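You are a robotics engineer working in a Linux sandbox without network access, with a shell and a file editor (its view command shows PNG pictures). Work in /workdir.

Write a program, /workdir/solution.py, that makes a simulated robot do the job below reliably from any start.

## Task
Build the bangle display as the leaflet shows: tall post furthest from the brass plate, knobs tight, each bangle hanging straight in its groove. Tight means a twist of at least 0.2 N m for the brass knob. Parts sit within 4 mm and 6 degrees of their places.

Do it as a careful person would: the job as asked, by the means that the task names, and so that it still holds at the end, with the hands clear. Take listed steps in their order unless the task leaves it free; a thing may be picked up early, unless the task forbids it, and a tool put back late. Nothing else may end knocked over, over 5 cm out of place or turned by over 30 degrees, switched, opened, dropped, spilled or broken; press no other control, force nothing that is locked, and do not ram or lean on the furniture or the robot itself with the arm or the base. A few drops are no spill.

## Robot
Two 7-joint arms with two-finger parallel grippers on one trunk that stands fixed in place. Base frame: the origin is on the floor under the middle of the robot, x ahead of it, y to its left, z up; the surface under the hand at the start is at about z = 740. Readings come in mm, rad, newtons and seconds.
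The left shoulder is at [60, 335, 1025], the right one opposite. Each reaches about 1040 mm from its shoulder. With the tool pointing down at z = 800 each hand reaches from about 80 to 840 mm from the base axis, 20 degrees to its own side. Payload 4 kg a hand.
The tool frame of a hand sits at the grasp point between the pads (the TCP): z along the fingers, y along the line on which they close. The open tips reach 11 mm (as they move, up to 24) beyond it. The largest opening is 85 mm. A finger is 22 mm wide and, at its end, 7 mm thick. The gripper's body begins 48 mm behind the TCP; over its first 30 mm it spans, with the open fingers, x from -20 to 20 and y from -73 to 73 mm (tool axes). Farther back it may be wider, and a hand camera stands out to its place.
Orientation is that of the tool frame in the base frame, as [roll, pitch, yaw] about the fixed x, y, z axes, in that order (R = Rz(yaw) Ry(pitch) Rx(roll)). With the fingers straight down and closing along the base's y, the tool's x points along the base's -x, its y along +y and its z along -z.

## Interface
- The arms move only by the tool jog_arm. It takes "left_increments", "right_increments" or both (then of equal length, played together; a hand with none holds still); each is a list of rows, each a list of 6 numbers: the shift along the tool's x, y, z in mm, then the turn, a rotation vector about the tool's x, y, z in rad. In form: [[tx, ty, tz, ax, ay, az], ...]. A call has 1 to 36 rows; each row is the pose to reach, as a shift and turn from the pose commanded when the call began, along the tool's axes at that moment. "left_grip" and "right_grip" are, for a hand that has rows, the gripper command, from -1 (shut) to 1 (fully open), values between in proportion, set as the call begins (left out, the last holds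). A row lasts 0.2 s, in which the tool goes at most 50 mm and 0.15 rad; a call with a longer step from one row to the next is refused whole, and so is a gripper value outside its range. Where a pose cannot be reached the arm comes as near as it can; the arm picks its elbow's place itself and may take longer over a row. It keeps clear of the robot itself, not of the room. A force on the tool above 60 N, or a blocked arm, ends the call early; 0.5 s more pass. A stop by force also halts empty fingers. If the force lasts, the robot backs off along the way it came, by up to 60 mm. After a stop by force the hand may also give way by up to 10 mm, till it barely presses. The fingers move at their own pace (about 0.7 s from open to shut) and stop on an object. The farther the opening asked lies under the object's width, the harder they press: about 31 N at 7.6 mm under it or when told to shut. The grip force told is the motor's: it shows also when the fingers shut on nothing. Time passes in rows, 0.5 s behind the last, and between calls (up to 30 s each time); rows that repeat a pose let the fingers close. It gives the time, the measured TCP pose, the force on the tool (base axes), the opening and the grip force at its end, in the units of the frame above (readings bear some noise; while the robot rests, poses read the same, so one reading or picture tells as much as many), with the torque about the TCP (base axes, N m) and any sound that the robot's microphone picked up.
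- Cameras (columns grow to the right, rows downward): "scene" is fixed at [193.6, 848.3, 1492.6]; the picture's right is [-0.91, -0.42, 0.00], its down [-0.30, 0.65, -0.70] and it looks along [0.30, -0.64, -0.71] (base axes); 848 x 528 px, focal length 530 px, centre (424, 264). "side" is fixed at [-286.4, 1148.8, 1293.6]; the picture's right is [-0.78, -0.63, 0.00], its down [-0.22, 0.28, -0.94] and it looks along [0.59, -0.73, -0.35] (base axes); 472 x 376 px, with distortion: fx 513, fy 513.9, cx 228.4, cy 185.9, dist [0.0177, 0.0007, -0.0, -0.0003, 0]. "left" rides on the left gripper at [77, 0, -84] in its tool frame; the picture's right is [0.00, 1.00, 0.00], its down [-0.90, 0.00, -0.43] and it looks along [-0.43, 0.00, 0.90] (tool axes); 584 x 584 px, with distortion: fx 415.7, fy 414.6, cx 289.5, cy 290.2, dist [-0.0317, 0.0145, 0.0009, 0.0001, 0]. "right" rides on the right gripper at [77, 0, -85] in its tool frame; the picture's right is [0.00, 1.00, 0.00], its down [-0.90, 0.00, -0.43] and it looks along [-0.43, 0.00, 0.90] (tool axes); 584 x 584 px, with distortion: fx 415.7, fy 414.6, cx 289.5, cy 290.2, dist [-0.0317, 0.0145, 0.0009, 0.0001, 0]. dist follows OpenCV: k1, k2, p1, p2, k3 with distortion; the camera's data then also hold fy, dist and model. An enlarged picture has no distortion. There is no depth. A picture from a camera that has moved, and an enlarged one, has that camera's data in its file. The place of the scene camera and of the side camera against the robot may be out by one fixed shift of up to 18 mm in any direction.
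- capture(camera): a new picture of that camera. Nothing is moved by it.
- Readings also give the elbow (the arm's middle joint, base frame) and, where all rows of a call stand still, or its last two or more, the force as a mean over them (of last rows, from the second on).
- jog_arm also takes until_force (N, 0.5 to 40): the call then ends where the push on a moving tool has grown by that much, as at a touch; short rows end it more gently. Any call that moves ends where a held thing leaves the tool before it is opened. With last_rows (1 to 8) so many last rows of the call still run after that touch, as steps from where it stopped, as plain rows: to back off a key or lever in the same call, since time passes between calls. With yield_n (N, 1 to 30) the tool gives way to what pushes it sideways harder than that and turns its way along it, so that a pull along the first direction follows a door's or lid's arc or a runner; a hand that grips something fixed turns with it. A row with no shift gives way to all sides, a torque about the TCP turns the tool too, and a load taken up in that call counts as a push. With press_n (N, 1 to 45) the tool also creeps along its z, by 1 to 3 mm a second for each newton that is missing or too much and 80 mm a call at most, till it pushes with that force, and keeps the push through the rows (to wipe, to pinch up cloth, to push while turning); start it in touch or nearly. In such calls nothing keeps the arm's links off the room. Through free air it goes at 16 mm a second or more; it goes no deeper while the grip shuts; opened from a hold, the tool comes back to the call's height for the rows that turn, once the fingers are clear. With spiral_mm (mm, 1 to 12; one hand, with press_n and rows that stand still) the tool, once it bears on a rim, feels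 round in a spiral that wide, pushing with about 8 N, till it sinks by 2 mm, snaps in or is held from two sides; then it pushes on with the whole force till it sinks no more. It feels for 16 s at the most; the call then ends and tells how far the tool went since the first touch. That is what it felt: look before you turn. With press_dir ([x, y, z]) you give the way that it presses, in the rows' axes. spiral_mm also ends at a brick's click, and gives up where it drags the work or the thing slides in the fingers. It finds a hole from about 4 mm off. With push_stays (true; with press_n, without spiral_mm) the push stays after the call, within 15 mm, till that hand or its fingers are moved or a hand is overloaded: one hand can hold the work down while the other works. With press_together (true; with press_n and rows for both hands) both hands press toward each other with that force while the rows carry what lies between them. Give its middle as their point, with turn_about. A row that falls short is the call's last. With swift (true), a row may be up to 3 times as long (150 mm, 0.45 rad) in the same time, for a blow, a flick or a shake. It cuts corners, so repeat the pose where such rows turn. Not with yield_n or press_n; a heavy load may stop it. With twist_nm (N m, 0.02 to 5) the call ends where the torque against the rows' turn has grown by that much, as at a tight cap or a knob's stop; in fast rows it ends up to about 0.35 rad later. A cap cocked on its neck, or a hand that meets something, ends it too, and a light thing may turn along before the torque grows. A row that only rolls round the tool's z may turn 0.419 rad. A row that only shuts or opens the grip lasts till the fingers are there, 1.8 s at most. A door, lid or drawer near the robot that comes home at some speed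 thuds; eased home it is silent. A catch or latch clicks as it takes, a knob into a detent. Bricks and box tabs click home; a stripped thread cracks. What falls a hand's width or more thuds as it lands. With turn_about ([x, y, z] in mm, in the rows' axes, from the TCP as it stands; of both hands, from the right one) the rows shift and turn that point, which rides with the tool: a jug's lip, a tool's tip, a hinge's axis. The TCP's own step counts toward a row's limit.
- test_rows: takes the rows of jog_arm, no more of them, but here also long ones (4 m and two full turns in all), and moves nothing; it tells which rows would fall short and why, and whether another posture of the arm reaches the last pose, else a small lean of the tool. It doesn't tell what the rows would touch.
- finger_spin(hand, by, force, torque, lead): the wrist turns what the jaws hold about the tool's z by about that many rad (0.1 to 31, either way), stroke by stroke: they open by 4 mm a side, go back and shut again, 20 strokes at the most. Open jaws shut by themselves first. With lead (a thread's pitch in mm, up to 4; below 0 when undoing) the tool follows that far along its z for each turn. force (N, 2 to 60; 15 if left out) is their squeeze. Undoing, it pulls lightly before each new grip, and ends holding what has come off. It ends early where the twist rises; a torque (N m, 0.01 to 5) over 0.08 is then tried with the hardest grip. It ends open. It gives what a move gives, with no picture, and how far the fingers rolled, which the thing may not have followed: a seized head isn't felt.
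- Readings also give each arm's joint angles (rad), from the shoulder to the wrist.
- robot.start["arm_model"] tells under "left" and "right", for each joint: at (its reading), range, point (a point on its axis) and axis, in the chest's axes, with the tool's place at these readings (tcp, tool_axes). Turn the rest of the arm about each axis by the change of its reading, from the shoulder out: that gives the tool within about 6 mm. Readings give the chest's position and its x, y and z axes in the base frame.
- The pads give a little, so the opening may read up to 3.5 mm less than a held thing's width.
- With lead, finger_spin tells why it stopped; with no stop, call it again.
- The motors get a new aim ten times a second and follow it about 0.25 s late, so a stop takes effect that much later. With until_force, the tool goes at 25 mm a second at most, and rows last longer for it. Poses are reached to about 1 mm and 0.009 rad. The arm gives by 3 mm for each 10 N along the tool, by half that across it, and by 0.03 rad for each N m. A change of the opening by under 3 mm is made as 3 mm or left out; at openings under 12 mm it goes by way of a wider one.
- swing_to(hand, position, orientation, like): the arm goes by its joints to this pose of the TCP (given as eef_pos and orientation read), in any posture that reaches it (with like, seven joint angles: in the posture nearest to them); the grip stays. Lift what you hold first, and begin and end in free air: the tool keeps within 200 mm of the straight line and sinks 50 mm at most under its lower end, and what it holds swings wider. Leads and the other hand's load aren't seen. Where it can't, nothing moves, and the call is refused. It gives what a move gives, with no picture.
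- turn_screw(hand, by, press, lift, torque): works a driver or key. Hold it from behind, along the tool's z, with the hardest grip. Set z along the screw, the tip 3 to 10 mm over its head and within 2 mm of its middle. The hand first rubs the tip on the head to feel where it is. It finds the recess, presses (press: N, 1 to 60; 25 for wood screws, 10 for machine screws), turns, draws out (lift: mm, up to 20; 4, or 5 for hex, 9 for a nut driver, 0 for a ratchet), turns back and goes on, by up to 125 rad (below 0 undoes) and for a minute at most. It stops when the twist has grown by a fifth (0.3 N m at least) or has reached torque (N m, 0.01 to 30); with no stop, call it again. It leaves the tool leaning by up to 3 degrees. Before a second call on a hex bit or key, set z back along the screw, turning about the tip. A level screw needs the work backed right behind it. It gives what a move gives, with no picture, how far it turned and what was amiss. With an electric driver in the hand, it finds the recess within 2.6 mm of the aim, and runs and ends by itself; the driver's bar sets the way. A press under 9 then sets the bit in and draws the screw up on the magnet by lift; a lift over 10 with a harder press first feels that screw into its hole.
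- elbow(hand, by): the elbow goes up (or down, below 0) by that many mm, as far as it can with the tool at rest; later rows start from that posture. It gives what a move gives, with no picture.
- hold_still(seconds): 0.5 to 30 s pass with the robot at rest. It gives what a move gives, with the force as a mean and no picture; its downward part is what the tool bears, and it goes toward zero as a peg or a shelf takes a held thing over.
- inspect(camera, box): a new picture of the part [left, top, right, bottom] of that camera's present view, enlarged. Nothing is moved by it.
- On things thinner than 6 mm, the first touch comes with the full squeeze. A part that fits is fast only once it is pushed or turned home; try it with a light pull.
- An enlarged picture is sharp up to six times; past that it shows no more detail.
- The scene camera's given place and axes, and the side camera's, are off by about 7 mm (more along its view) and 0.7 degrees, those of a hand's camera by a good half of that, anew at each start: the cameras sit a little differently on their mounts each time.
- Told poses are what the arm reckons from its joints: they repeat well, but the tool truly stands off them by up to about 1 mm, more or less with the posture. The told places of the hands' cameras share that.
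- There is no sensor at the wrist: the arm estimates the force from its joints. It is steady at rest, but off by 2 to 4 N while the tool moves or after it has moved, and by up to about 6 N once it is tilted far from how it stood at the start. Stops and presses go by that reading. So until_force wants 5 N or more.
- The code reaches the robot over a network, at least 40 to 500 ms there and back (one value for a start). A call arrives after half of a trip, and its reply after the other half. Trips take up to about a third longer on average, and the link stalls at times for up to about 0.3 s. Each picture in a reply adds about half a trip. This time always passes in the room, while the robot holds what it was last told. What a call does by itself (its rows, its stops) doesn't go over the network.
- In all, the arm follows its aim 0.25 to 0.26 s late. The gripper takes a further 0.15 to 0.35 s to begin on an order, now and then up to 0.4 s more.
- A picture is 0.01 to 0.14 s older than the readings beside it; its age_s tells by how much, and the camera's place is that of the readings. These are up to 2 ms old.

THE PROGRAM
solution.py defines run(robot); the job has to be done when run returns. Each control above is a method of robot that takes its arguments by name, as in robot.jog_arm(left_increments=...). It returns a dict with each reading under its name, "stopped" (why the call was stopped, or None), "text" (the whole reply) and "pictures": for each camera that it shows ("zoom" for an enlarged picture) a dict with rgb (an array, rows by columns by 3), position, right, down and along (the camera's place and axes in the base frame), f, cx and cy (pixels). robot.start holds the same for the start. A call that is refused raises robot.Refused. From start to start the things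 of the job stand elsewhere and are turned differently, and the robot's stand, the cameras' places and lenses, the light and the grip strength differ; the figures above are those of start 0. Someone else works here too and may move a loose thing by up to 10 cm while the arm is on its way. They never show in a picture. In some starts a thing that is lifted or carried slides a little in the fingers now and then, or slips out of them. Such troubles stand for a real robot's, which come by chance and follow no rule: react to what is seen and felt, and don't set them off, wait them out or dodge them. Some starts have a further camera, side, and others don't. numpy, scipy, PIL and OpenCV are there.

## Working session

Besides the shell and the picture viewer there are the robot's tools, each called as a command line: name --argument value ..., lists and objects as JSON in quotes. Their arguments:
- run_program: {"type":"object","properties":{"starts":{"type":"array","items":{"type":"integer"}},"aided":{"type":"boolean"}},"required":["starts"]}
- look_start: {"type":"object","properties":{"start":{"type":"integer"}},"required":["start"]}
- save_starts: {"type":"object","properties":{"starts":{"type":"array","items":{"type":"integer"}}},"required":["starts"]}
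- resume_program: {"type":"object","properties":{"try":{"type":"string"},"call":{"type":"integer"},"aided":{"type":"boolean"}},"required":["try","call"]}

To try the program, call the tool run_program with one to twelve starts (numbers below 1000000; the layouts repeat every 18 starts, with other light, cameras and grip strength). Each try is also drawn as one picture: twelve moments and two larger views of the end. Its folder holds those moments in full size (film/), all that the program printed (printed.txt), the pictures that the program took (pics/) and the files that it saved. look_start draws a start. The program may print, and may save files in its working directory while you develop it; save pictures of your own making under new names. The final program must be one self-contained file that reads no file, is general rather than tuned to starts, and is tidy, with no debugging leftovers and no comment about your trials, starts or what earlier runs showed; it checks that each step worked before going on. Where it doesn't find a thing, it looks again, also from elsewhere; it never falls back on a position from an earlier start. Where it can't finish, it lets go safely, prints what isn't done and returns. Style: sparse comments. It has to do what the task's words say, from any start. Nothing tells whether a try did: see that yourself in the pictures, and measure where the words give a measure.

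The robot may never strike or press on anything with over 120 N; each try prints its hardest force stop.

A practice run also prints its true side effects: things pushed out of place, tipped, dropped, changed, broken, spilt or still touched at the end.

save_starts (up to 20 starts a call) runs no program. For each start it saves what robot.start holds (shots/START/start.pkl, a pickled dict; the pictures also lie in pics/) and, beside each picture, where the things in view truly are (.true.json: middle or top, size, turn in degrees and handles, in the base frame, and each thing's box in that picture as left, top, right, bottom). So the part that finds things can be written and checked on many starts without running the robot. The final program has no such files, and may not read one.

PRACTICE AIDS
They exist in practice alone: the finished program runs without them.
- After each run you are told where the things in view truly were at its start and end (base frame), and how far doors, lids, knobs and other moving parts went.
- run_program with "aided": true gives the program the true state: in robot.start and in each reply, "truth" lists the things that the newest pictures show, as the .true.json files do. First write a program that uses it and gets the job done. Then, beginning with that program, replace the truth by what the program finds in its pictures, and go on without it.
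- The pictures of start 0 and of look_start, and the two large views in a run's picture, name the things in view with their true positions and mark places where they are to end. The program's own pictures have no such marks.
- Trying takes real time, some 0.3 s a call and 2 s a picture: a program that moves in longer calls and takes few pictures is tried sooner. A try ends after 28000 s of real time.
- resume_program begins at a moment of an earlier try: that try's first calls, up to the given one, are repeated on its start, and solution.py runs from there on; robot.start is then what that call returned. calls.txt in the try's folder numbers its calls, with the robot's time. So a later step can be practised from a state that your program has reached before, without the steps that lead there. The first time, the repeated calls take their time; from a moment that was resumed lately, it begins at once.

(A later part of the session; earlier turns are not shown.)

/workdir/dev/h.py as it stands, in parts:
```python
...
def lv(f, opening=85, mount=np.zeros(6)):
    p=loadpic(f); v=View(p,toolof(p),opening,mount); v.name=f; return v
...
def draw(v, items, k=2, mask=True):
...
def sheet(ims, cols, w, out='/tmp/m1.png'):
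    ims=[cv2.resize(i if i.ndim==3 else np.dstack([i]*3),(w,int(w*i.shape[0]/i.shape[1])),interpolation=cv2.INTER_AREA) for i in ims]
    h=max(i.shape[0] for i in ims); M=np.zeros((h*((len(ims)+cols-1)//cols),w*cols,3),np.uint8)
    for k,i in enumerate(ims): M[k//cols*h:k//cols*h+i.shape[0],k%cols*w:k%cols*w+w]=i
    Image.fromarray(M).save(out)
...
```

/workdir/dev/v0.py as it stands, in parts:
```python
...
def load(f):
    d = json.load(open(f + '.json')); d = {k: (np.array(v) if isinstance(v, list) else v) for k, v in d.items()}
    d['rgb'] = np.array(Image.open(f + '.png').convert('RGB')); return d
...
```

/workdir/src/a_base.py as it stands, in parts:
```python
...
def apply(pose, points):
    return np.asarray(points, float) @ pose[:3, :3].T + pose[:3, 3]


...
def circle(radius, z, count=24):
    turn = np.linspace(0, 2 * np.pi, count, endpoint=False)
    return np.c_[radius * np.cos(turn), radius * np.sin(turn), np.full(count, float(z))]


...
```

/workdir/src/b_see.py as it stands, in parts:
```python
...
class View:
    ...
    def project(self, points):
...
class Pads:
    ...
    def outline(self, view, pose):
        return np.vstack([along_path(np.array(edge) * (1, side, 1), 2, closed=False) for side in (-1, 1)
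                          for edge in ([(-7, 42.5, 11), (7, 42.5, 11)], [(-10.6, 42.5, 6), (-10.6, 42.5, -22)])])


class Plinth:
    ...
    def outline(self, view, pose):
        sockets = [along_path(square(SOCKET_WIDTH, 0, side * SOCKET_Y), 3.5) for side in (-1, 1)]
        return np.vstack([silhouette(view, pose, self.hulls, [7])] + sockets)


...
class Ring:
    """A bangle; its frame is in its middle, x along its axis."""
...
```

```bash
cd /workdir && cat src/b_see.py
```

```text
# ---------------------------------------------------------------- pictures

# Hue, its tolerance, and the saturations at which a colour begins and is sure.
TINTS = {'red': (2, 7, .5, .62), 'orange': (20, 6, .68, .76), 'yellow': (46, 10, .62, .72),
         'green': (115, 22, .32, .42), 'blue': (222, 20, .3, .45), 'purple': (280, 22, .3, .42),
         'brass': (43, 11, .48, .6)}


def finger_hulls(opening):
    """Convex pieces of the gripper that its own camera sees, in the tool frame."""
    tip = np.interp(opening, (29, 51, 85), (24.5, 21.5, 13))
    gap = opening / 2 + 0.3
    hulls = [grid((-20, 20), (-40, 40), (-62, -56))]
    for side in (-1, 1):
        pad = np.vstack([grid((-12, 12), (gap, gap + 9), [tip]), grid((-12, 12), (gap, gap + 15), (tip - 8, tip - 60))])
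        link = np.vstack([grid((-14, 14), (gap + 3, gap + 32), (tip - 38, tip - 60)), grid((-14, 14), (35, 76), (-62, -75))])
        hulls += [pad * (1, side, 1), link * (1, side, 1)]
    return hulls


class View:
    """One picture with its camera; `mount` corrects the told place of the camera on the hand."""

    def __init__(self, picture, tool, opening, mount):
        self.rgb = np.asarray(picture['rgb'])[..., :3].astype(np.float32)
        u, _, vt = np.linalg.svd(np.c_[picture['right'], picture['down'], picture['along']])
        self.told = frame(picture['position'], u @ vt)
        self.focal = np.array([picture['f'], picture.get('fy', picture['f'])], float)
        self.middle = np.array([picture['cx'], picture['cy']], float)
        self.lens = np.array(picture.get('dist', np.zeros(5)), float)
        self.tool = tool
        self.materials = {}
        smooth = cv2.GaussianBlur(self.rgb, (0, 0), 0.7)
        tint = (smooth[..., :2] - smooth[..., 1:]) / (smooth.sum(2, keepdims=True) + 90)
        self.layers = np.dstack([self.rgb.mean(2), 420 * tint]).astype(np.float32)
        self.remount(mount)
        self.mask = np.ones(self.rgb.shape[:2], np.uint8)
        self.hide(tool, finger_hulls(opening), 1)

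    def remount(self, mount):
        self.pose = nudged(self.told, mount)
        self.eye = self.pose[:3, 3]

    def project(self, points):
        local = (np.asarray(points, float) - self.eye) @ self.pose[:3, :3]
        depth = np.maximum(local[..., 2], 5.0)
        x, y = local[..., 0] / depth, local[..., 1] / depth
        k1, k2, p1, p2, k3 = self.lens
        r = np.minimum(x * x + y * y, 1.5)
        gain = 1 + r * (k1 + r * (k2 + r * k3))
        bent = np.stack([x * gain + 2 * p1 * x * y + p2 * (r + 2 * x * x),
                         y * gain + p1 * (r + 2 * y * y) + 2 * p2 * x * y], -1)
        return bent * self.focal + self.middle

    def scale(self, points):
        """Pixels per mm."""
        return self.focal[0] / np.maximum((points - self.eye) @ self.pose[:3, 2], 5.0)

    def hide(self, pose, hulls, margin=3):
        for hull in hulls:
            corners = cv2.convexHull(self.project(apply(pose, hull)).clip(-2e4, 2e4).round().astype(np.int32))
            cv2.fillConvexPoly(self.mask, corners, 0)
            cv2.polylines(self.mask, [corners], True, 0, 2 * margin)

    def without(self, pose, hulls, margin=3):
        """A copy in which what these solids cover is left out."""
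        other = object.__new__(View)
        other.__dict__.update(self.__dict__, mask=self.mask.copy())
        other.hide(pose, hulls, margin)
        return other

    def sees(self, pixels, border=4):
        size = np.array(self.mask.shape[::-1])
        index = pixels.round().clip(0, size - 1).astype(int)
        inside = ((pixels > border) & (pixels < size - 1 - border)).all(-1)
        return inside & (self.mask[index[..., 1], index[..., 0]] > 0)

    def material(self, name):
        """How much each pixel looks like this material, from 0 to 1."""
        if name not in self.materials:
            smooth = cv2.GaussianBlur(self.rgb, (0, 0), 0.8) / 255
            hue, sat, val = cv2.split(cv2.cvtColor(smooth, cv2.COLOR_RGB2HSV))
            hue = (hue + 40) % 360 - 40
            if name == 'wood':
                like = (ramp(hue, 6, 12) * ramp(hue, 40, 34) * ramp(sat, .22, .35) * ramp(sat, .8, .72)
                        * np.maximum(ramp(hue, 30, 27), ramp(val, .62, .48)))
            elif name == 'velvet':
                like = ramp(sat, .36, .24) * ramp(val, .45, .65) * np.maximum(ramp(abs(hue - 40), 45, 30), ramp(sat, .1, .05))
            elif name == 'dark':
                like = ramp(val, .38, .2)
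            else:
                middle, spread, weak, strong = TINTS[name]
                like = ramp(abs(hue - middle), 1.5 * spread, spread) * ramp(sat, weak, strong) * ramp(val, .06, .14)
                if name == 'brass':
                    like *= ramp(val, .35, .5)
            self.materials[name] = like.astype(np.float32)
        return self.materials[name]

    def sample(self, name, points, unseen=0.0):
        pixels = self.project(points).astype(np.float32)
        rows = pixels.reshape(-1, pixels.shape[-2], 2)
        like = cv2.remap(self.material(name), rows[..., 0], rows[..., 1], cv2.INTER_LINEAR).reshape(pixels.shape[:-1])
        return np.where(self.sees(pixels, 1), like, unseen)

    def contrast(self, pixels, normals):
        """How plainly an edge crosses these normals at these pixels, from 0 to 1."""
        if 'slopes' not in self.materials:
            smooth = cv2.GaussianBlur(self.layers, (0, 0), 1.0)
            du, dv = (cv2.Sobel(smooth, -1, k, 1 - k, scale=0.125) for k in (1, 0))
            self.materials['slopes'] = np.dstack([(du * du).sum(2), 2 * (du * dv).sum(2), (dv * dv).sum(2)])
        pixels = pixels.astype(np.float32)
        tensor = cv2.remap(self.materials['slopes'], pixels[..., 0], pixels[..., 1], cv2.INTER_LINEAR)
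        u, v = normals.T.astype(np.float32)
        across = (tensor * np.c_[u * u, u * v, v * v]).sum(2)
        return np.maximum(2 * across - tensor[..., 0] - tensor[..., 2], 0) / (across + 40)

    def edges(self, points, tangents, reach):
        """The strongest edge across each outline point: its pixel, the normal, the offset and the strength."""
        start = self.project(points)
        along = unit(self.project(points + 0.2 * tangents) - start)
        normal = np.c_[-along[:, 1], along[:, 0]]
        steps = np.arange(-reach - 2, reach + 2.01, 0.5)
        spots = (start[:, None, None] + steps[None, :, None, None] * normal[:, None, None]
                 + np.arange(-2, 3)[None, None, :, None] * along[:, None, None]).astype(np.float32)
        spots = spots.reshape(len(start), -1, 2)
        profile = cv2.remap(self.layers, spots[..., 0], spots[..., 1], cv2.INTER_LINEAR, borderMode=cv2.BORDER_REPLICATE)
        profile = profile.reshape(len(start), len(steps), 5, 3).mean(2)
        slope = np.linalg.norm(gaussian_filter1d(profile, 1.6, axis=1, order=1), axis=2)
        usable = self.sees(start[:, None] + steps[None, :, None] * normal[:, None], 1)
        best = (slope * usable * (1 - 0.3 * (steps / (reach + 2)) ** 2))[:, 4:-4].argmax(1) + 4
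        before, peak, after = (slope[np.arange(len(start)), best + k] for k in (-1, 0, 1))
        offset = steps[best] + 0.5 * np.clip(0.5 * (before - after) / np.minimum(before - 2 * peak + after, -1e-6), -1, 1)
        return start + offset[:, None] * normal, normal, offset, peak


# ---------------------------------------------------------------- shapes of the parts

def along_path(corners, spacing, closed=True):
    """Points and tangents along a polygon, keeping a little off its sharp corners."""
    corners = np.asarray(corners, float)
    if closed:
        corners = np.vstack([corners, corners[:1]])
    lengths = np.linalg.norm(np.diff(corners, axis=0), axis=1)
    ends = np.cumsum(lengths)
    count = max(4, int(ends[-1] / spacing))
    marks = (np.arange(count) + 0.5) * ends[-1] / count
    index = np.searchsorted(ends, marks)
    left = ends[index] - marks
    tangents = unit(corners[index + 1] - corners[index])
    keep = (lengths[index] < 3 * spacing) | (np.minimum(left, lengths[index] - left) > 0.5 * spacing)
    return np.hstack([corners[index + 1] - tangents * left[:, None], tangents])[keep]


def silhouette(view, pose, hulls, spacing):
    """The outline of a union of convex solids, as rows of point and tangent in their frame."""
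    pixels = [view.project(apply(pose, hull)).astype(np.float32) for hull in hulls]
    order = [cv2.convexHull(p, returnPoints=False).ravel() for p in pixels]
    rows = []
    for i, hull in enumerate(hulls):
        path = along_path(hull[order[i]], spacing[i])
        spots = view.project(apply(pose, path[:, :3]))
        free = [all(cv2.pointPolygonTest(pixels[k][order[k]], tuple(spot), True) < -1.5
                    for k in range(len(hulls)) if k != i) for spot in spots.tolist()]
        rows.append(path[free])
    return np.vstack(rows)


def balls(centres, radius):
    return np.c_[centres, np.broadcast_to(radius, len(centres))]


def turns(axis, degrees):
    return [frame(axes=rot(axis * rad(d))) for d in degrees]


class Pads:
    """The free edges of the wide open pads, in the tool frame."""

    def outline(self, view, pose):
        return np.vstack([along_path(np.array(edge) * (1, side, 1), 2, closed=False) for side in (-1, 1)
                          for edge in ([(-7, 42.5, 11), (7, 42.5, 11)], [(-10.6, 42.5, 6), (-10.6, 42.5, -22)])])


class Plinth:
    """Its frame is in the middle of its top, x along its length."""
    hulls = [block(*PLINTH[:2], -PLINTH[2], 0)]
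    marks = [('wood', grid(np.linspace(-120, 120, 9), (-70, -35, 0, 35, 70), [0]), 1.0),
             ('wood', along_path(square(2, 0) * (152, 102, 0), 25)[:, :3], -1.0),
             ('dark', grid((-4, 4), (-52, -44, 44, 52), [0]), 0.1)]

    def outline(self, view, pose):
        sockets = [along_path(square(SOCKET_WIDTH, 0, side * SOCKET_Y), 3.5) for side in (-1, 1)]
        return np.vstack([silhouette(view, pose, self.hulls, [7])] + sockets)


class Socket:
    def outline(self, view, pose):
        return along_path(square(SOCKET_WIDTH, 0), 1.0)


# Every part that is handled has: hulls (what it hides), balls (the room it takes), marks (its materials),
# likes (turns that leave it as it is), held (its pose in the tool frame), and the jaws' width on it,
# their opening round it, how far they reach over it, and from how far it is looked at.

class Post:
    """Its frame is in the middle of its foot."""
    likes = turns(Z, range(0, 360, 90))
    width, opening, overlap, standoff = TENON_WIDTH, 36.0, 44.0, 66.0

    def __init__(self, length):
        self.length = length
        neck = length + TENON_LENGTH
        self.top = neck + STUD_LENGTH
        self.held = frame((0, 0, length + 26), DOWN)
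        self.stud = np.vstack([circle(2.9, neck + 2, 12), circle(2.9, self.top - 0.5, 12)])
        tenon = np.vstack([block(TENON_WIDTH, TENON_WIDTH, length, neck - 2), square(TENON_WIDTH - 2, neck)])
        self.hulls = [block(POST_WIDTH, POST_WIDTH, 0, length), tenon, self.stud]
        levels = np.arange(12, self.top, 12)
        self.balls = balls(grid([0], [0], levels), np.interp(levels, (length - 10, length, neck), (13, 10, 6)))
        levels = np.linspace(SOCKET_DEPTH + 5, length, 7)
        self.marks = [('wood', grid([0], [0], np.r_[levels, neck - 12]), 1.0),
                      ('wood', np.vstack([circle(24, z, 6) for z in levels[::2]]), -0.6),
                      ('wood', grid([0], [0], (self.top + 12, self.top + 24)), -0.2),
                      ('brass', grid([0], [0], (self.top - 5, self.top - 1)), 0.35)]

    def outline(self, view, pose):
        body = block(POST_WIDTH, POST_WIDTH, SOCKET_DEPTH - 0.5, self.length)
        return np.vstack([silhouette(view, pose, [body, self.hulls[1]], [4, 1.5]), silhouette(view, pose, [self.stud], [1.5])])

    def locate(self, view, guess):
        return fit_edges([view], self, guess, (4, 4, 1, 0.2, 0.2, 1.5))

    def in_hand(self, view, guess, doubt=1.0):
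        grip = apply(inverse(guess), view.tool[:3, 3])
        return fit_edges([view], FreePost(self), guess, doubt * np.array([3, 0.4, 3, 0.3, 2, 0.7]), pivot=grip)


class FreePost:
    """A post with its foot in sight."""

    def __init__(self, post):
        self.post = post

    def outline(self, view, pose):
        rows = silhouette(view, pose, self.post.hulls[:1], [1.2])
        rows = rows[((rows[:, 2] < 1) | (np.arange(len(rows)) % 3 == 0)) & (rows[:, 2] < self.post.length - 3)]
        return np.vstack([rows, silhouette(view, pose, [self.post.stud], [1])])


class Bar:
    """Its frame is in the middle of the hub, x along the bar and z along the hole."""
    likes = turns(Z, (0, 180))
    width, opening, overlap, standoff = HUB[1], 52.0, 30.0, 110.0
    held = frame((0, 0, 12.5), DOWN)
    profile = np.array([(HUB[0] / 2, BAR_RADIUS)]
                       + [step for g in GROOVES for step in ((g - 9, BAR_RADIUS), (g, GROOVE_RADIUS), (g + 9, BAR_RADIUS))]
                       + [(BAR_END - 3, BAR_RADIUS), (BAR_END, BAR_RADIUS - 3)])
    hub = block(*HUB[:2], -HUB[2] / 2, HUB[2] / 2)
    hulls = [hub] + [np.vstack([circle(BAR_RADIUS, x, 16) for x in ends])[:, ::-1]
                     for ends in ((HUB[0] / 2, BAR_END), (-HUB[0] / 2, -BAR_END))]
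    balls = np.vstack([balls(grid(np.arange(-117, 118, 13), [0], [0]), 18.5), balls(block(22, 22, -9, 9), 11)])
    marks = [('wood', np.delete(grid((-14, 0, 14), (-14, 0, 14), [18]), 4, 0), 1.0),
             ('dark', grid([0], [0], [18]), 0.15),
             ('velvet', grid(np.r_[-120:-25:15, 30:125:15], (-7, 7), [10]), 1.0),
             ('velvet', grid(np.r_[-120:-25:30, 30:125:30], (-27, 27), [0]), -0.3),
             ('wood', grid((-34, 34), (-8, 8), [10]), -0.5)]

    def outline(self, view, pose):
        eye = apply(inverse(pose), view.eye)
        facing, distance = np.arctan2(eye[2], eye[1]), np.hypot(eye[1], eye[2])
        xs = np.arange(HUB[0] / 2 + 4.5, BAR_END - 4, 2.0)
        radii = np.interp(xs, *self.profile.T)
        slopes = (np.interp(xs + 0.1, *self.profile.T) - radii) / 0.1
        rows = []
        for side in (-1, 1):
            spread = np.arccos(np.clip((radii + slopes * (side * eye[0] - xs)) / distance, -1, 1))
            for turn in (facing - spread, facing + spread):
                out = np.c_[np.zeros(len(xs)), np.cos(turn), np.sin(turn)]
                points = side * xs[:, None] * X + radii[:, None] * out
                rows.append(np.hstack([points, unit(side * X + slopes[:, None] * out)])[abs(side * eye[0] - xs) < 1.4 * distance])
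            cap = np.vstack([circle(r, side * x) for x, r in self.profile[-3:]])[:, ::-1]
            end = silhouette(view, pose, [cap], [2])
            rows.append(end[side * end[:, 0] > BAR_END - 3.5])
        rows = np.vstack(rows)
        rows = rows[view.without(pose, [self.hub]).sees(view.project(apply(pose, rows[:, :3])))]
        return np.vstack([rows, along_path(square(HUB[0], HUB[2] / 2), 2), along_path(square(TENON_WIDTH + 0.7, HUB[2] / 2), 1.5)])

    def locate(self, view, guess):
        return fit_edges([view], self, guess, (4, 4, 3, 3, 1, 2))

    def in_hand(self, view, guess, doubt=1.0):
        grip = apply(inverse(guess), view.tool[:3, 3])
        return fit_edges([view], self, guess, doubt * np.array([3, 0.3, 2, 0.3, 2.5, 0.3]), pivot=grip)


class Knob:
    """Its frame is in the middle of its underside."""
    likes = turns(Z, range(0, 360, 15))
    width, opening, overlap, standoff = 25.0, 38.0, 20.0, 60.0
    held = frame((0, 0, 26), DOWN)
    hulls = [np.vstack([circle(KNOB_RADIUS, 0, 32)] + [circle(KNOB_RADIUS * np.cos(a), KNURL + (KNOB_HEIGHT - KNURL) * np.sin(a), 32)
                                                       for a in np.linspace(0, 1.5, 7)])]
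    balls = balls([(0, 0, 9)], 14)
    marks = [('brass', np.vstack([circle(6, 12, 8), circle(10, 12, 12)]), 1.0), ('brass', circle(21, 10, 16), -1.0)]

    def outline(self, view, pose):
        return silhouette(view, pose, self.hulls, [1.2])

    def locate(self, view, guess):
        return fit_edges([view], self, guess, (4, 4, 0.4, 0.1, 0.1, 0.01))

    def in_hand(self, view, guess, doubt=1.0):
        return fit_edges([view], self, guess, doubt * np.array([2.5, 0.3, 2, 0.1, 0.5, 0.01]))


class Ring:
    """A bangle; its frame is in its middle, x along its axis."""
    likes = [flip @ turn for flip in turns(Z, (0, 180)) for turn in turns(X, range(0, 360, 5))]
    width, opening, overlap, standoff = 2 * BEAD_RADIUS, 20.0, 13.0, 60.0
    held = frame((0, 0, 53), np.c_[Y, X, -Z])
    line = circle(RING_RADIUS, 0, 60)[:, ::-1]
    hulls = [np.vstack([circle(RING_RADIUS + BEAD_RADIUS * np.cos(a) - 0.15, BEAD_RADIUS * np.sin(a), 60)
                        for a in np.linspace(-np.pi / 2, np.pi / 2, 11)])[:, ::-1]]
    balls = balls(line[::3], 6)

    def __init__(self, colour):
        self.colour = colour
        arc = self.line[::3][self.line[::3, 2] > -1]
        self.marks = [(colour, arc, 1.0), (colour, np.vstack([arc + 13 * X, arc - 13 * X]), -1.0),
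                      (colour, grid([0], (-52, 52), [0]), -0.3)]

    def outline(self, view, pose):
        """Seen edge-on, the two ends of the row of beads."""
        rows = silhouette(view, pose, self.hulls, [0.5])
        return rows[abs(rows[:, 3]) > 0.6]

    def locate(self, view, guess):
        rough = fit_ring([view], self.colour, guess, (3, 3, 0, 0, 1, 2))
        ends = fit_edges([view], self, rough.pose, (0.2, 2.5, 0.3, 0.01, 0.01, 0.01))
        return Fit(ends.pose if ends.quality > 0.5 else rough.pose, rough.quality)

    def in_hand(self, view, guess, doubt=1.0):
        rough = fit_ring([view], self.colour, guess, (0.7, 4 * doubt, 0, 0, 0, 0.7))
        ends = fit_edges([view], self, rough.pose, (0.3, 3 * doubt, 3 * doubt, 0.01, 0.01, 0.01))
        return Fit(ends.pose if ends.quality > 0.5 else rough.pose, rough.quality)


# ---------------------------------------------------------------- finding parts

Fit = namedtuple('Fit', 'pose quality')
FAINT = 0.8


def search(views, marks, z, around, reach, yaws=(0,), cell=3.0, count=4):
    """The best level poses of a part at height z, by the materials that the pictures show at its marks."""
    pad = int(max(np.hypot(*points[:, :2].T).max() for _, points, _ in marks) / cell) + 2
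    nx, ny = (2 * int(r / cell) + 1 for r in np.broadcast_to(reach, 2))
    xs, ys = (around[k] + cell * (np.arange(n + 2 * pad) - pad - n // 2) for k, n in enumerate((nx, ny)))
    plane = np.stack(np.meshgrid(xs, ys, [0.0], indexing='ij'), -1)[:, :, 0]
    maps = {}
    scores = np.zeros((len(yaws), nx, ny), np.float32)
    for name, points, weight in marks:
        for score, yaw in zip(scores, yaws):
            for x, y, height in points @ rot(Z * rad(yaw)).T:
                key = name, round(height)
                if key not in maps:
                    seen = np.array([v.sample(name, plane + Z * (z + height), np.nan) for v in views])
                    known = ~np.isnan(seen)
                    maps[key] = ((np.nansum(seen, 0) + 0.003) / (known.sum(0) + 0.01)).astype(np.float32)
                i, j = pad + round(x / cell), pad + round(y / cell)
                score += weight / len(points) * maps[key][i:i + nx, j:j + ny]
    best, found = scores.max(0), []
    gap = int(20 / cell)
    for _ in range(count):
        i, j = np.unravel_index(best.argmax(), best.shape)
        found.append(Fit(flat((xs[pad + i], ys[pad + j], z), yaws[scores[:, i, j].argmax()]), float(best[i, j])))
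        best[max(i - gap, 0):i + gap + 1, max(j - gap, 0):j + gap + 1] = -9
    return found


def matches(view, part, pose, reach):
    rows = part.outline(view, pose)
    rows = rows[view.sees(view.project(apply(pose, rows[:, :3])))]
    if not len(rows):
        return np.zeros((0, 3)), np.zeros((0, 2)), np.zeros((0, 2)), np.zeros(0), np.zeros(0)
    return (rows[:, :3],) + view.edges(apply(pose, rows[:, :3]), rows[:, 3:] @ pose[:3, :3].T, reach)


def snap(views, part, posed):
    """The step that puts most of the outline on edges, tried over the three directions that move it most."""
    tracks = []
    for view in views:
        points, _, normals, _, _ = matches(view, part, posed(np.zeros(6)), 1)
        if len(points):
            every = 1 + len(points) // 150
            points, normals = points[::every], normals[::every]
            pixels = view.project(apply(posed(np.zeros(6)), points))
            moves = np.array([view.project(apply(posed(0.1 * d), points)) - pixels for d in np.eye(6)]) * 10
            tracks.append((view, pixels, normals, moves))
    if not tracks:
        return np.zeros(6)
    across = np.hstack([(moves * normals).sum(2) for _, _, normals, moves in tracks])
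    sizes, directions = np.linalg.eigh(across @ across.T / across.shape[1])
    counts = np.minimum(np.sqrt(np.maximum(sizes[3:], 0)) * 1.7, (5, 14, 22)).astype(int)
    steps = grid(*(np.arange(-n, n + 1) * 2 / max(n, 1) for n in counts)) @ directions[:, 3:].T
    score = sum(view.contrast(pixels + np.tensordot(steps, moves, 1), normals).sum(1) for view, pixels, normals, moves in tracks)
    return steps[(score * (1 - 0.012 * (steps ** 2).sum(1))).argmax()]


def fit_edges(views, part, guess, doubt, pivot=(0, 0, 0), reaches=(6, 4, 3, 2)):
    """Draws a part's outline onto the edges in the pictures.

    `doubt` is how far the guess may be off, along and about its own axes through `pivot`. The quality
    is the share of the outline that lies on edges, taken in the direction that is worst supported.
    """
    doubt = np.asarray(doubt, float)
    start, back = guess @ frame(pivot), frame(-np.asarray(pivot, float))

    def posed(step):
        return nudged(start, step * doubt) @ back

    def misses(step):
        pose = posed(step)
        return np.concatenate([((view.project(apply(pose, points)) - pixels) * normals).sum(1)
                               for view, (points, pixels, normals, _, _) in zip(views, found)])

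    step = snap(views, part, posed)
    for reach in list(reaches) + [5]:
        found = [matches(view, part, posed(step), reach) for view in views]
        strong = np.concatenate([f[4] for f in found]) > FAINT
        if strong.sum() < 12:
            return Fit(guess, 0.0)
        miss = misses(step)
        slopes = np.array([(misses(step + 0.01 * d) - miss) / 0.01 for d in np.eye(6)]).T
        change = np.zeros(6)
        for width in np.geomspace(reach, max(reach / 5, 0.5), 8):
            weights = 0.3 * strong / (width ** 2 + (miss + slopes @ change) ** 2)
            change = -np.linalg.solve(slopes.T * weights @ slopes + np.eye(6), slopes.T * weights @ miss + step)
        previous, step = step, step + change
    scales = np.concatenate([view.scale(apply(guess, f[0])) for view, f in zip(views, found)])
    good = strong & (abs(miss) < np.clip(0.6 * scales, 1.3, 2.5))
    support = eigh(slopes[good].T @ slopes[good] + 30 * np.eye(6), slopes.T @ slopes + 30 * np.eye(6), eigvals_only=True)
    return Fit(posed(previous), float(min(good.mean(), 0.5 * (good.mean() + support[0]))))


def fit_ring(views, colour, guess, doubt, floor=-np.inf):
    """Lays a drawn bangle over the pixels of its colour; the quality is how well the two agree."""
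    doubt = np.asarray(doubt, float)
    free = np.flatnonzero(doubt)
    gains = [np.where(view.mask > 0, view.material(colour) - 0.45, 0).astype(np.float32) for view in views]

    def posed(values):
        step = np.zeros(6)
        step[free] = values * doubt[free]
        return nudged(guess, step)

    def cover(pose):
        points = apply(pose, Ring.line)
        points = points[points[:, 2] > floor]
        gain = area = 0.0
        for view, gains_here in zip(views, gains):
            pixels, radii = view.project(points), 0.88 * BEAD_RADIUS * view.scale(points)
            low = np.maximum((pixels - radii[:, None]).min(0) - 2, 0).astype(int)
            high = np.minimum((pixels + radii[:, None]).max(0) + 3, view.mask.shape[::-1]).astype(int)
            if (high <= low).any():
                continue
            drawn = np.zeros((high - low)[::-1], np.uint8)
            for (u, v), radius in zip(((pixels - low) * 16).astype(int).tolist(), (radii * 16 - 8).astype(int).tolist()):
                cv2.circle(drawn, (u, v), max(radius, 1), 255, -1, cv2.LINE_AA, 4)
            window = np.s_[low[1]:high[1], low[0]:high[0]]
            size = 255 * view.scale(guess[:3, 3]) ** 2
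            gain += float((drawn * gains_here[window]).sum()) / size
            area += float((drawn * view.mask[window]).sum()) / size
        return gain, area

    values = np.zeros(len(free))
    for size in (0.7, 0.2):
        simplex = values + size * np.vstack([np.zeros(len(free)), np.eye(len(free))])
        values = minimize(lambda v: 3 * v @ v - cover(posed(v))[0], values, method='Nelder-Mead',
                          options=dict(initial_simplex=simplex, xatol=0.02, fatol=0.3, maxfev=200)).x
    gain, area = cover(posed(values))
    return Fit(posed(values), 0.45 + gain / area if area > 150 else 0.0)


def calibrate(views, plinth):
    """The camera's mounting error and the plinth's pose, from views of it and of the wide open pads."""
    doubt = np.array([5, 5, 6, 1, 1, 1, 30, 30, 4, 0.02, 0.02, 10])
    state = np.zeros(12)
    part, pads = Plinth(), Pads()
    unmasked = [view.without(view.tool, []) for view in views]
    for view in unmasked:
        view.mask[:] = 1

    def sightings(state):
        for view in views + unmasked:
            view.remount(state[:6])
        return [(view, part, nudged(plinth, state[6:])) for view in views] + [(view, pads, view.tool) for view in unmasked]

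    def misses(state):
        rows = [((view.project(apply(pose, points)) - pixels) * normals).sum(1)[strength > FAINT]
                for (view, _, pose), (points, pixels, normals, _, strength) in zip(sightings(state), found)]
        return np.concatenate(rows + [2 * state / doubt])

    for turn, reach in enumerate((16, 12, 8, 5, 8, 4, 2)):
        found = [matches(*seen, reach) for seen in sightings(state)[:None if turn > 3 else len(views)]]
        state = least_squares(misses, state, loss='cauchy', f_scale=max(reach / 4, 0.7), x_scale=doubt).x
    quality = min(np.mean(abs(matches(*seen, 4)[3]) < 1.3) for seen in sightings(state)[:len(views)])
    return state[:6], Fit(nudged(plinth, state[6:]), quality)
```

```bash
cd /workdir && cat solution.py; cat dev/h.py; cat dev/t8.py; cat dev/t7.py; ls runs; cat dev/st1.py dev/st2.py
```

```text
import numpy as np, cv2
from scipy.spatial.transform import Rotation as Rot
def Rz(a): return Rot.from_euler('z', a).as_matrix()
def Ry(a): return Rot.from_euler('y', a).as_matrix()
def Rx(a): return Rot.from_euler('x', a).as_matrix()
DOWN = np.diag([-1., 1, -1])
D = np.radians
class X:
    def __init__(s, robot):
        s.robot = robot; s.r = robot.start
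    def pose(s, h):
        return np.array(s.r[h+'_eef_pos']), Rot.from_euler('xyz', s.r[h+'_orientation']).as_matrix()
    def go(s, h, p, R=None, step=45, grip=None, hold=1, **kw):
        p0, R0 = s.pose(h)
        if R is None: R = R0
        d = R0.T @ (np.array(p, float) - p0); w = Rot.from_matrix(R0.T @ R).as_rotvec()
        n = int(max(1, np.ceil(np.linalg.norm(d)/step), np.ceil(np.linalg.norm(w)/0.14)))
        rows = [[float(x) for x in np.r_[d, w]*min(1, (i+1)/n)] for i in range(n+hold)]
        a = {h+'_increments': rows}
        if grip is not None: a[h+'_grip'] = grip
        s.r = s.robot.jog_arm(**a, **kw)
        p1, R1 = s.pose(h)
        print('go', h, np.round(p,1), 'err', np.round(p1-p, 1), np.round(Rot.from_matrix(R.T@R1).as_rotvec(), 3), s.r['stopped'], s.r[h+'_joint angles'], s.r[h+'_contact_force'], s.r[h+'_opening'])
        return s.r
    def cap(s, c):
        r = s.robot.capture(camera=c)
        return r['pictures'][c]
    def zoom(s, c, P, half):
        pic = s.robot.capture(camera=c)['pictures'][c] if c in ('left', 'right') else s.robot.start['pictures'][c]
        q = np.array(P) - pic['position']
        u = pic['cx'] + pic['f']*q@pic['right']/(q@pic['along']); v = pic['cy'] + pic['f']*q@pic['down']/(q@pic['along'])
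        return s.robot.inspect(camera=c, box=[int(u-half), int(v-half), int(u+half), int(v+half)])
    def look(s, h, target, dist, yaw=0, pitch=0):
        # pitch: angle of camera axis from straight down
        R = Rz(yaw) @ Ry(-(pitch - D(25.45))) @ DOWN
        al = R @ np.array([-0.4297, 0, 0.9029])
        p = np.array(target) - al*dist - R @ np.array([77, 0, -84.])
        s.go(h, p, R, hold=2)
        return s.cap(h)
from scipy.optimize import least_squares
class Kin:
    def __init__(s, start, h):
        m = start['arm_model'][h]
        s.at = np.array(m['at']); s.rng = np.array(m['range']); s.pt = np.array(m['point']) + start['chest position']
        s.ax = np.array(m['axis']); s.ax /= np.linalg.norm(s.ax, axis=1)[:, None]
        s.tcp = np.array(m['tcp']) + start['chest position']; s.R = np.array(m['tool_axes']).T
    def fk(s, q):
        R = np.eye(3); t = np.zeros(3); P = []; A = []
        for i in range(7):
            P.append(R @ s.pt[i] + t); A.append(R @ s.ax[i])
            Q = cv2.Rodrigues(s.ax[i]*(q[i]-s.at[i]))[0]
            t = t + R @ (s.pt[i] - Q @ s.pt[i]); R = R @ Q
        return R @ s.tcp + t, R @ s.R, np.array(P), np.array(A)
    def ik(s, p, R, q0):
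        def f(q):
            p1, R1, P, A = s.fk(q)
            return np.r_[p1-p, 300*cv2.Rodrigues(R1@R.T)[0].ravel(), 0.3*q[2], 0.01*(q-q0)]
        best = None
        for j7 in (q0[6], 0., 2., -2.):
            b = np.arctan2(p[1]-s.pt[1][1], p[0]-s.pt[1][0])
            g = np.array([-b if s.pt[1][1] > 0 else b, 0.4, 0, 1.4, 0, 1.3, j7])
            o = least_squares(f, np.clip(g, s.rng[:,0]+.1, s.rng[:,1]-.1), bounds=(s.rng[:,0]+.05, s.rng[:,1]-.05))
            if best is None or o.cost < best.cost: best = o
            if o.cost < .3: break
        return best.x, np.linalg.norm(best.fun[:6])
def swing(s, h, p, R):
    k = Kin(s.robot.start, h)
    q, e = k.ik(np.array(p, float), R, np.array(s.r[h+'_joint angles']))
    t0 = s.r['clock']
    try:
        s.r = s.robot.swing_to(hand=h, position=[float(v) for v in p], orientation=[float(v) for v in Rot.from_matrix(R).as_euler('xyz')], like=[float(v) for v in q])
    except s.robot.Refused as ex:
        print('refused', ex, q.round(2), e); return
    p1, R1 = s.pose(h)
    print('swing', h, np.round(p,1), 'err', np.round(p1-p, 1), np.round(Rot.from_matrix(R.T@R1).as_rotvec(), 3), s.r['stopped'], q.round(2), round(e,1), s.r[h+'_joint angles'], 'dt', round(s.r['clock']-t0, 1))
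X.swing = swing
def lookpose(target, dist, yaw, pitch):
    R = Rz(yaw) @ Ry(-(pitch - D(25.45))) @ DOWN
    al = R @ np.array([-0.4297, 0, 0.9029])
    return np.array(target) - al*dist - R @ np.array([77, 0, -84.]), R
def park(x):
    k = Kin(x.robot.start, 'right')
    q0 = np.array(x.r['right_joint angles'])
    q = np.array([0, -0.6, 0, 1.2, 0, 1.5, q0[6]])
    p, R, P, A = k.fk(q)
    print([k.fk(q0+(q-q0)*t)[2][3].round() for t in np.linspace(0,1,5)], p)
    x.r = x.robot.swing_to(hand='right', position=[float(v) for v in p], orientation=[float(v) for v in Rot.from_matrix(R).as_euler('xyz')], like=[float(v) for v in q])
    print(x.r['text'])
def G(o): return o/42.5-1
def rel(s, h, d, n=1, hold=0, w=(0,0,0), grip=None, **kw):
    p0, R0 = s.pose(h); t0 = s.r['clock']
    rows = [[float(v) for v in np.r_[R0.T@np.array(d, float), R0.T@np.array(w, float)]*min(1, (i+1)/n)] for i in range(n+hold)]
    a = {h+'_increments': rows}
    if grip is not None: a[h+'_grip'] = grip
    s.r = s.robot.jog_arm(**a, **kw)
    s.show(h, f'rel {d} {kw} dt {s.r["clock"]-t0:.1f}')
def show(s, h, t):
    known = ('stopped','text','pictures','clock')
    ex = {k: v for k, v in s.r.items() if k not in known and not k.startswith(('left_','right_','chest','left joints'))}
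    print(t, '->', s.r[h+'_eef_pos'], s.r[h+'_orientation'], 'F', s.r[h+'_contact_force'], 'T', s.r[h+'_ft_torque'], 'o', s.r[h+'_opening'], s.r[h+'_gripper_force'], s.r['stopped'], ex)
X.rel = rel; X.show = show
def run(robot):
    import json
    x = X(robot); L = 'left'
    T = robot.start['truth']
    T = T if isinstance(T, list) else T['things']
    def find(n): return [np.array(t['centre']) for t in T if n in t['name']]
    pl = find('plinth')[0]; pl[2] = 770
    park(x)
    p = x.pose(L)[0]
    x.go(L, [p[0], p[1], 1130])
    x.swing(L, [430, 60, 1200], DOWN); x.cap(L)
    x.swing(L, *lookpose(pl, 370, D(20), D(5))); x.cap(L)
    x.swing(L, *lookpose(pl, 400, D(100), D(25))); x.cap(L)
    x.swing(L, *lookpose(pl, 370, D(190), D(10))); x.cap(L)
    b = np.mean(find('bangle'), 0)
    x.swing(L, *lookpose(b+[-15,0,0], 330, D(180), D(-5))); x.cap(L)
    x.swing(L, [470, 380, 1200], Rz(D(90))@DOWN); x.cap(L)
    tp = find('tall post')[0]
    x.go(L, [tp[0], tp[1], 1040], grip=G(40)); x.cap(L)
    sp = find('short post')[0]
    x.go(L, [sp[0], sp[1], 1040]); x.go(L, [sp[0], sp[1], 950]); x.cap(L)
import glob, json, numpy as np, cv2, time
from PIL import Image
for _f in sorted(glob.glob('/workdir/src/[ab]_*.py')): exec(compile(open(_f).read(), _f, 'exec'))
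np.set_printoptions(precision=2, suppress=True, linewidth=190)
def loadpic(f):
    f = f[:-4] if f.endswith('.png') else f
    d = json.load(open(f + '.json')); d['rgb'] = np.array(Image.open(f + '.png').convert('RGB')); return d
def toolof(pic):
    u,_,vt=np.linalg.svd(np.c_[pic['right'],pic['down'],pic['along']]); C=u@vt
    a=rad(25.4); Ct=np.c_[[0,1,0],[-np.cos(a),0,-np.sin(a)],[-np.sin(a),0,np.cos(a)]]
    R=C@Ct.T
    return frame(np.array(pic['position'])-R@np.array([77,0,-84.3]),R)
def lv(f, opening=85, mount=np.zeros(6)):
    p=loadpic(f); v=View(p,toolof(p),opening,mount); v.name=f; return v
def truth(s):
    T={}
    for f in glob.glob(f'/workdir/shots/{s}/pics/*.true.json'):
        for t in json.load(open(f))['things']: T[(t['name'],tuple(t['centre']))]=t
    return lambda n:[t for t in T.values() if n in t['name']]
def draw(v, items, k=2, mask=True):
    im=v.rgb.copy()
    if mask: im[v.mask==0]=im[v.mask==0]*.7+[40,0,40]
    im=cv2.resize(im.clip(0,255).astype(np.uint8),None,fx=k,fy=k,interpolation=cv2.INTER_CUBIC)
    for part,pose in items:
        if isinstance(part,Ring):
            for u in v.project(apply(pose,Ring.line)): cv2.circle(im,tuple(((u+.5)*k).astype(int).tolist()),1,(255,255,255),-1)
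            continue
        m=matches(v,part,pose,4)
        for u,o,s in zip(v.project(apply(pose,m[0])),m[3],m[4]):
            cv2.circle(im,tuple(((u+.5)*k).astype(int).tolist()),1,(0,255,255) if abs(o)<1.6 and s>FAINT else (255,0,255),-1)
    return im
def sheet(ims, cols, w, out='/tmp/m1.png'):
    ims=[cv2.resize(i if i.ndim==3 else np.dstack([i]*3),(w,int(w*i.shape[0]/i.shape[1])),interpolation=cv2.INTER_AREA) for i in ims]
    h=max(i.shape[0] for i in ims); M=np.zeros((h*((len(ims)+cols-1)//cols),w*cols,3),np.uint8)
    for k,i in enumerate(ims): M[k//cols*h:k//cols*h+i.shape[0],k%cols*w:k%cols*w+w]=i
    Image.fromarray(M).save(out)
def desc(T): return f'({T[0,3]:6.1f} {T[1,3]:6.1f} {T[2,3]:6.1f}) yaw {heading(T[:3,0]):6.1f} tilt {angle(T[:3,2],Z):4.1f}'
S=(1,3,4,5,6,7,8,11,13,14)
def survey(s,m=np.zeros(6)):
    F=sorted(glob.glob(f'/workdir/runs/009_start{s}/pics/*_left.png'))[1:]
    return [lv(f,85 if i<6 else 40,m) for i,f in enumerate(F)]
from h import *
import pickle; M=pickle.load(open('mounts.pkl','rb'))
m=np.load('m0.npy'); d='../runs/007_start0/pics/'
for n,col in (('134','green'),('138','green'),('155','green'),('159','green'),('176','red'),('197','red'),('201','red')):
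    v=lv(d+n+'_left',10,m); R=Ring(col)
    for dz,dx in ((0,0),(5,-6)):
        f=R.in_hand(v,v.tool@R.held@frame((0,dx,dz))); T=inverse(v.tool)@f.pose; print(n,T[:3,3],T[:3,0],round(f.quality,2),end=' | ')
    print()
for n,col,c in (('129','green',(367.4,-142.6)),('192','red',(469.4,-210.6))):
    v=lv(d+n+'_left',20,m); R=Ring(col)
    for dd in (0,4): f=R.locate(v,flat((c[0]+dd,c[1]-dd,786.3),-92+dd)); print(desc(f.pose),round(f.quality,2))
ims=[]
for s in S:
    v=survey(s,M[s])[0]; g=truth(s)('plinth')[0]
    p=fit_edges([v],Plinth(),flat((*g['centre'][:2],770.7),g['yaw']),(3,3,.3,.01,.01,2)).pose
    P=grid(np.arange(-130,130,.5),[-80],np.arange(5,-35,-.5)).reshape(520,80,3).transpose(1,0,2)
    uv=v.project(apply(p,P)).astype(np.float32); ims.append(cv2.remap(v.rgb,uv[...,0],uv[...,1],1).astype(np.uint8))
    print(s,v.sample('brass',apply(p,grid(np.arange(-35,36,5),[-80],(-18,-15,-12)))).mean().round(2),end='; ')
sheet(ims,2,780)
from h import *
import pickle,sys; M=pickle.load(open('mounts.pkl','rb'))
ims=[]
for s in S:
    V=survey(s,M[s]); g=truth(s); t=time.time(); it=[]; E=[]; Q=[]
    for col in ('red','orange','yellow','green','blue','purple'):
        R=Ring(col); c=search([V[4]],R.marks,786.7,(500,-150),(250,250),np.arange(0,180,6.),count=3)
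        Q.append([round(x.quality,2) for x in c])
        for x in c[:2]:
            f=fit_ring([V[4]],col,x.pose,(3,3,0,0,1.5,4),floor=775); tr=min(g(col),key=lambda t:np.linalg.norm(t['centre']-f.pose[:3,3]))
            e=f.pose[:3,3]-tr['centre']; it.append((R,f.pose))
            if abs(e).max()<20: E.append([*e[:2],(heading(f.pose[:3,0])-tr['yaw']+90)%180-90,f.quality])
    E=np.array(E); print(s,len(E),'mean',E.mean(0),'sd',E.std(0),'minq',E[:,3].min().round(2),'2nd',min(q[1] for q in Q),'3rd',max(q[2] for q in Q),f'{time.time()-t:.1f}')
    if s in (1,): ims+=[draw(V[4],it,3)[400:1300,400:1300]]+[(V[4].material(n)*255).astype(np.uint8) for n in ('orange','yellow','purple')]
m=np.load('m0.npy'); d='../runs/007_start0/pics/'
for n,col in (('134','green'),('138','green'),('197','red'),('201','red')):
    v=lv(d+n+'_left',10,m); v.mask[:]=1; t=time.time()
    v.hide(v.tool,finger_hulls(13),0)
    g=v.tool@frame((0,0,53.5),np.c_[Y,X,-Z]); f=fit_ring([v],col,g,(1,5,5,0,1,1)); T=inverse(v.tool)@f.pose
    print(n,T[:3,3],T[:3,0],round(f.quality,2),f'{time.time()-t:.1f}'); ims.append(draw(v,[(Ring(col),f.pose)],2)[300:900,284:884])
pl=flat((449.44,181.41,770.3),-67.9)
for n,col,y,z,x in (('138','',-48,107,0),('201','',48,197,0),('146','green',-48,107,45),('208','red',48,197,-45)):
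    v=lv(d+n+'_left',19 if col else 10,m); g=pl@frame((0,y,z)); B=Bar(False)
    if not col: v=v.without(v.tool@frame((0,0,53.5),np.c_[Y,X,-Z]),Ring.hulls)
    else: v2=v; v=v.without(g@frame((x,0,-15)),Ring.hulls)
    f=fit_edges([v],B,g,(3,3,1,.1,1,2)); it=[(B,f.pose)]; print(n,'bar',desc(inverse(g)@f.pose),round(f.quality,2))
    if col:
        r=fit_ring([v2.without(f.pose,[],0)],col,f.pose@frame((x,0,-15.5)),(4,2,2,0,4,4)); T=inverse(f.pose)@r.pose; print('   ',T[:3,3],T[:3,0],round(r.quality,2)); it.append((Ring(col),r.pose))
    ims.append(draw(v,it,2))
sheet(ims,4,500)
002_start5
003_start0
004_start0
005_start0
006_start0
007_start0
008_start0
009_start1
009_start11
009_start13
009_start14
009_start3
009_start4
009_start5
009_start6
009_start7
009_start8
from v0 import *
import glob
S=(1,3,4,5,6,7,8,11,13,14)
def truth(s):
    T={}
    for f in glob.glob(f'../shots/{s}/pics/*.true.json'):
        for t in json.load(open(f))['things']: T[(t['name'],tuple(t['centre']))]=t
    return list(T.values())
def col(v,P):
    uv=v.project(np.array(P,float).reshape(-1,3)); 
    c=np.array([v.img[int(y)-1:int(y)+2,int(x)-1:int(x)+2].reshape(-1,3).mean(0) for x,y in uv if 2<x<580 and 2<y<580]); c=np.median(c,0)+4
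    return f'{np.log(c[0]/c[1]):5.2f}{np.log(c[1]/c[2]):5.2f}{c.max():4.0f}|'
if __name__=='__main__':
  print('plinth0 plinth3 mat table(box) table(tray) hub velvet post tray')
  for s in S:
    F=sorted(glob.glob(f'../runs/009_start{s}/pics/*_left.png'))[1:]; V=[View(load(f[:-4])) for f in F]; T=truth(s)
    g=lambda n:[t for t in T if n in t['name']]
    pl=np.array(g('plinth')[0]['centre']); pl[2]=770
    Q=pl+np.array([[0,0,0],[0,50,0],[0,-50,0],[10,80,0],[10,-80,0]])
    b=g('bar')[0]; R=rot([0,0,np.radians(b['yaw'])]); c=np.array(b['centre'])
    tp=np.array(g('tall')[0]['centre']); sp=np.array(g('short')[0]['centre'])
    bb=np.mean([t['centre'] for t in g('bangle')],0)
    print(f'{s:2d}',col(V[0],Q),col(V[3],Q),col(V[0],[[300,50,740],[330,100,740]]),col(V[4],[[bb[0]+150,-200,740],[bb[0]+120,-170,740],[bb[0]-130,-200,740]]),col(V[5],[[300,600,740],[320,650,740]]),col(V[5],c+np.array([[14,0,18],[-14,0,18],[0,14,18],[0,-14,18]])@R.T),col(V[5],c+np.array([[60,0,15],[-60,0,15],[100,0,15],[-100,0,15]])@R.T),col(V[6],tp+np.array([[0,-10,0],[0,-10,-30],[0,-10,30]])))
from st1 import *
acc={}
for s in S:
    F=sorted(glob.glob(f'../runs/009_start{s}/pics/*_left.png'))[1:]; V=[View(load(f[:-4])) for f in F]; T=truth(s)
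    v=V[4]; hsv=cv2.cvtColor(cv2.GaussianBlur(v.img,(0,0),1)/255,cv2.COLOR_RGB2HSV)
    def add(n,hsv,uv):
        acc.setdefault(n,[]).append(hsv[uv[:,1].astype(int).clip(0,583),uv[:,0].astype(int).clip(0,583)])
    for t in T:
        if 'bangle' in t['name']:
            R=rot([0,0,np.radians(t['yaw'])]); k=np.linspace(-1,1,30)
            best=None
            for d in np.arange(-7,8):
                uv=v.project(t['centre']+np.c_[0*k+d,36.5*np.sin(k),36.5*np.cos(k)]@R.T)
                m=hsv[uv[:,1].astype(int),uv[:,0].astype(int),1].mean()
                if best is None or m>best[0]: best=m,uv
            add(t['name'].split()[0],hsv,best[1])
    g=lambda n:[t for t in T if n in t['name']]
    tp=np.array(g('tall')[0]['centre']); sp=np.array(g('short')[0]['centre']); e=(tp-sp)[:2]/150; m=(tp+sp)[:2]/2
    rng=np.random.default_rng(0)
    for i in (5,6,7):
        h=cv2.cvtColor(cv2.GaussianBlur(V[i].img,(0,0),1)/255,cv2.COLOR_RGB2HSV)
        for k in (-22,22): add('knob',h,V[i].project(np.r_[m+k*e,785]+rng.uniform(-5,5,(30,3))))
        add('rack',h,V[i].project(np.r_[m+48*e,770]+rng.uniform(-5,5,(30,3))*[1,3,0]))
        add('post',h,V[i].project(np.r_[tp[:2],860]+rng.uniform(-4,4,(30,3))*[1,1,15]))
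        b=g('bar')[1]; R=rot([0,0,np.radians(b['yaw'])])
        if i==5: add('velvet',h,V[i].project(b['centre']+(rng.uniform(-1,1,(60,3))*[40,8,0]+[80,0,5])@R.T))
    bb=np.mean([t['centre'] for t in g('bangle')],0)
    add('table',hsv,v.project([bb[0]+140,bb[1]-40,740]+rng.uniform(-20,20,(100,3))*[1,1,0]))
    for i in (0,1,2,3):
        h=cv2.cvtColor(cv2.GaussianBlur(V[i].img,(0,0),1)/255,cv2.COLOR_RGB2HSV)
        add('plinth',h,V[i].project(np.array(g('plinth')[0]['centre'])+[0,0,15]+rng.uniform(-1,1,(100,3))*[20,90,0]))
for n,a in acc.items():
    a=np.vstack(a); a[:,0]=(a[:,0]+40)%360-40
    print(f'{n:7s}',*[np.percentile(a[:,k],(3,15,50,85,97)) for k in range(3)])
```

View /workdir/start0/pics/000_scene.png

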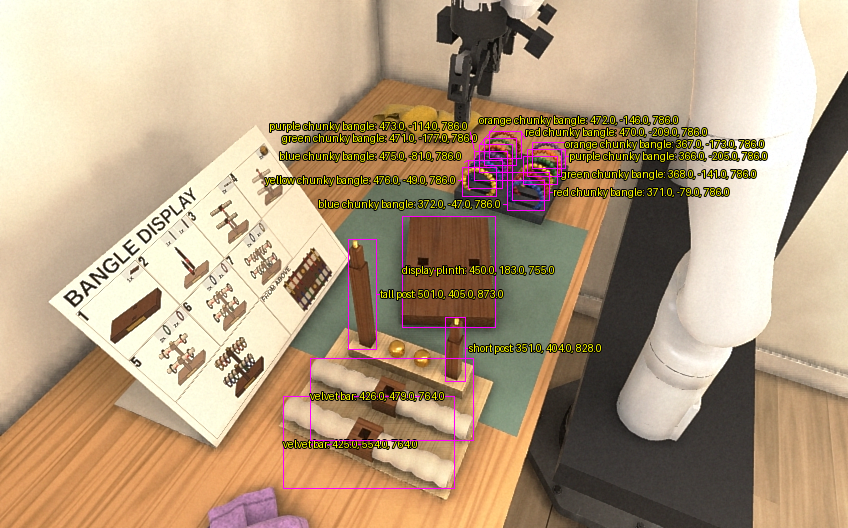

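```bash
cd /workdir/dev && cat > t9.py <<'E'
from h import *
m=np.load('m0.npy'); d='../runs/007_start0/pics/'
ims=[]
for n,col in (('134','green'),('138','green'),('176','red'),('201','red')):
    v=lv(d+n+'_left',10,m); R=Ring(col)
    P=v.tool@R.held
    im=draw(v,[(R,P)],2)
    rows=R.outline(v,P)
    for u in v.project(apply(P,rows[:,:3])): cv2.circle(im,tuple(((u+.5)*2).astype(int).tolist()),2,(0,255,255),-1)
    ims.append(im[150:1100,384:784])
sheet(ims,4,400)
E
python3 t9.py; ls ../runs/007_start0/pics | grep -v json | tr '\n' ' '
```

```text
124_left.png 126_left.png 129_left.png 132_left.png 134_left.png 138_left.png 142_left.png 144_left.png 146_left.png 150_left.png 153_left.png 155_left.png 159_left.png 162_left.png 165_left.png 167_left.png 171_left.png 174_left.png 176_left.png 180_left.png 183_left.png 185_left.png 187_left.png 192_left.png 195_left.png 197_left.png 201_left.png 204_left.png 206_left.png 208_left.png 211_left.png 
```

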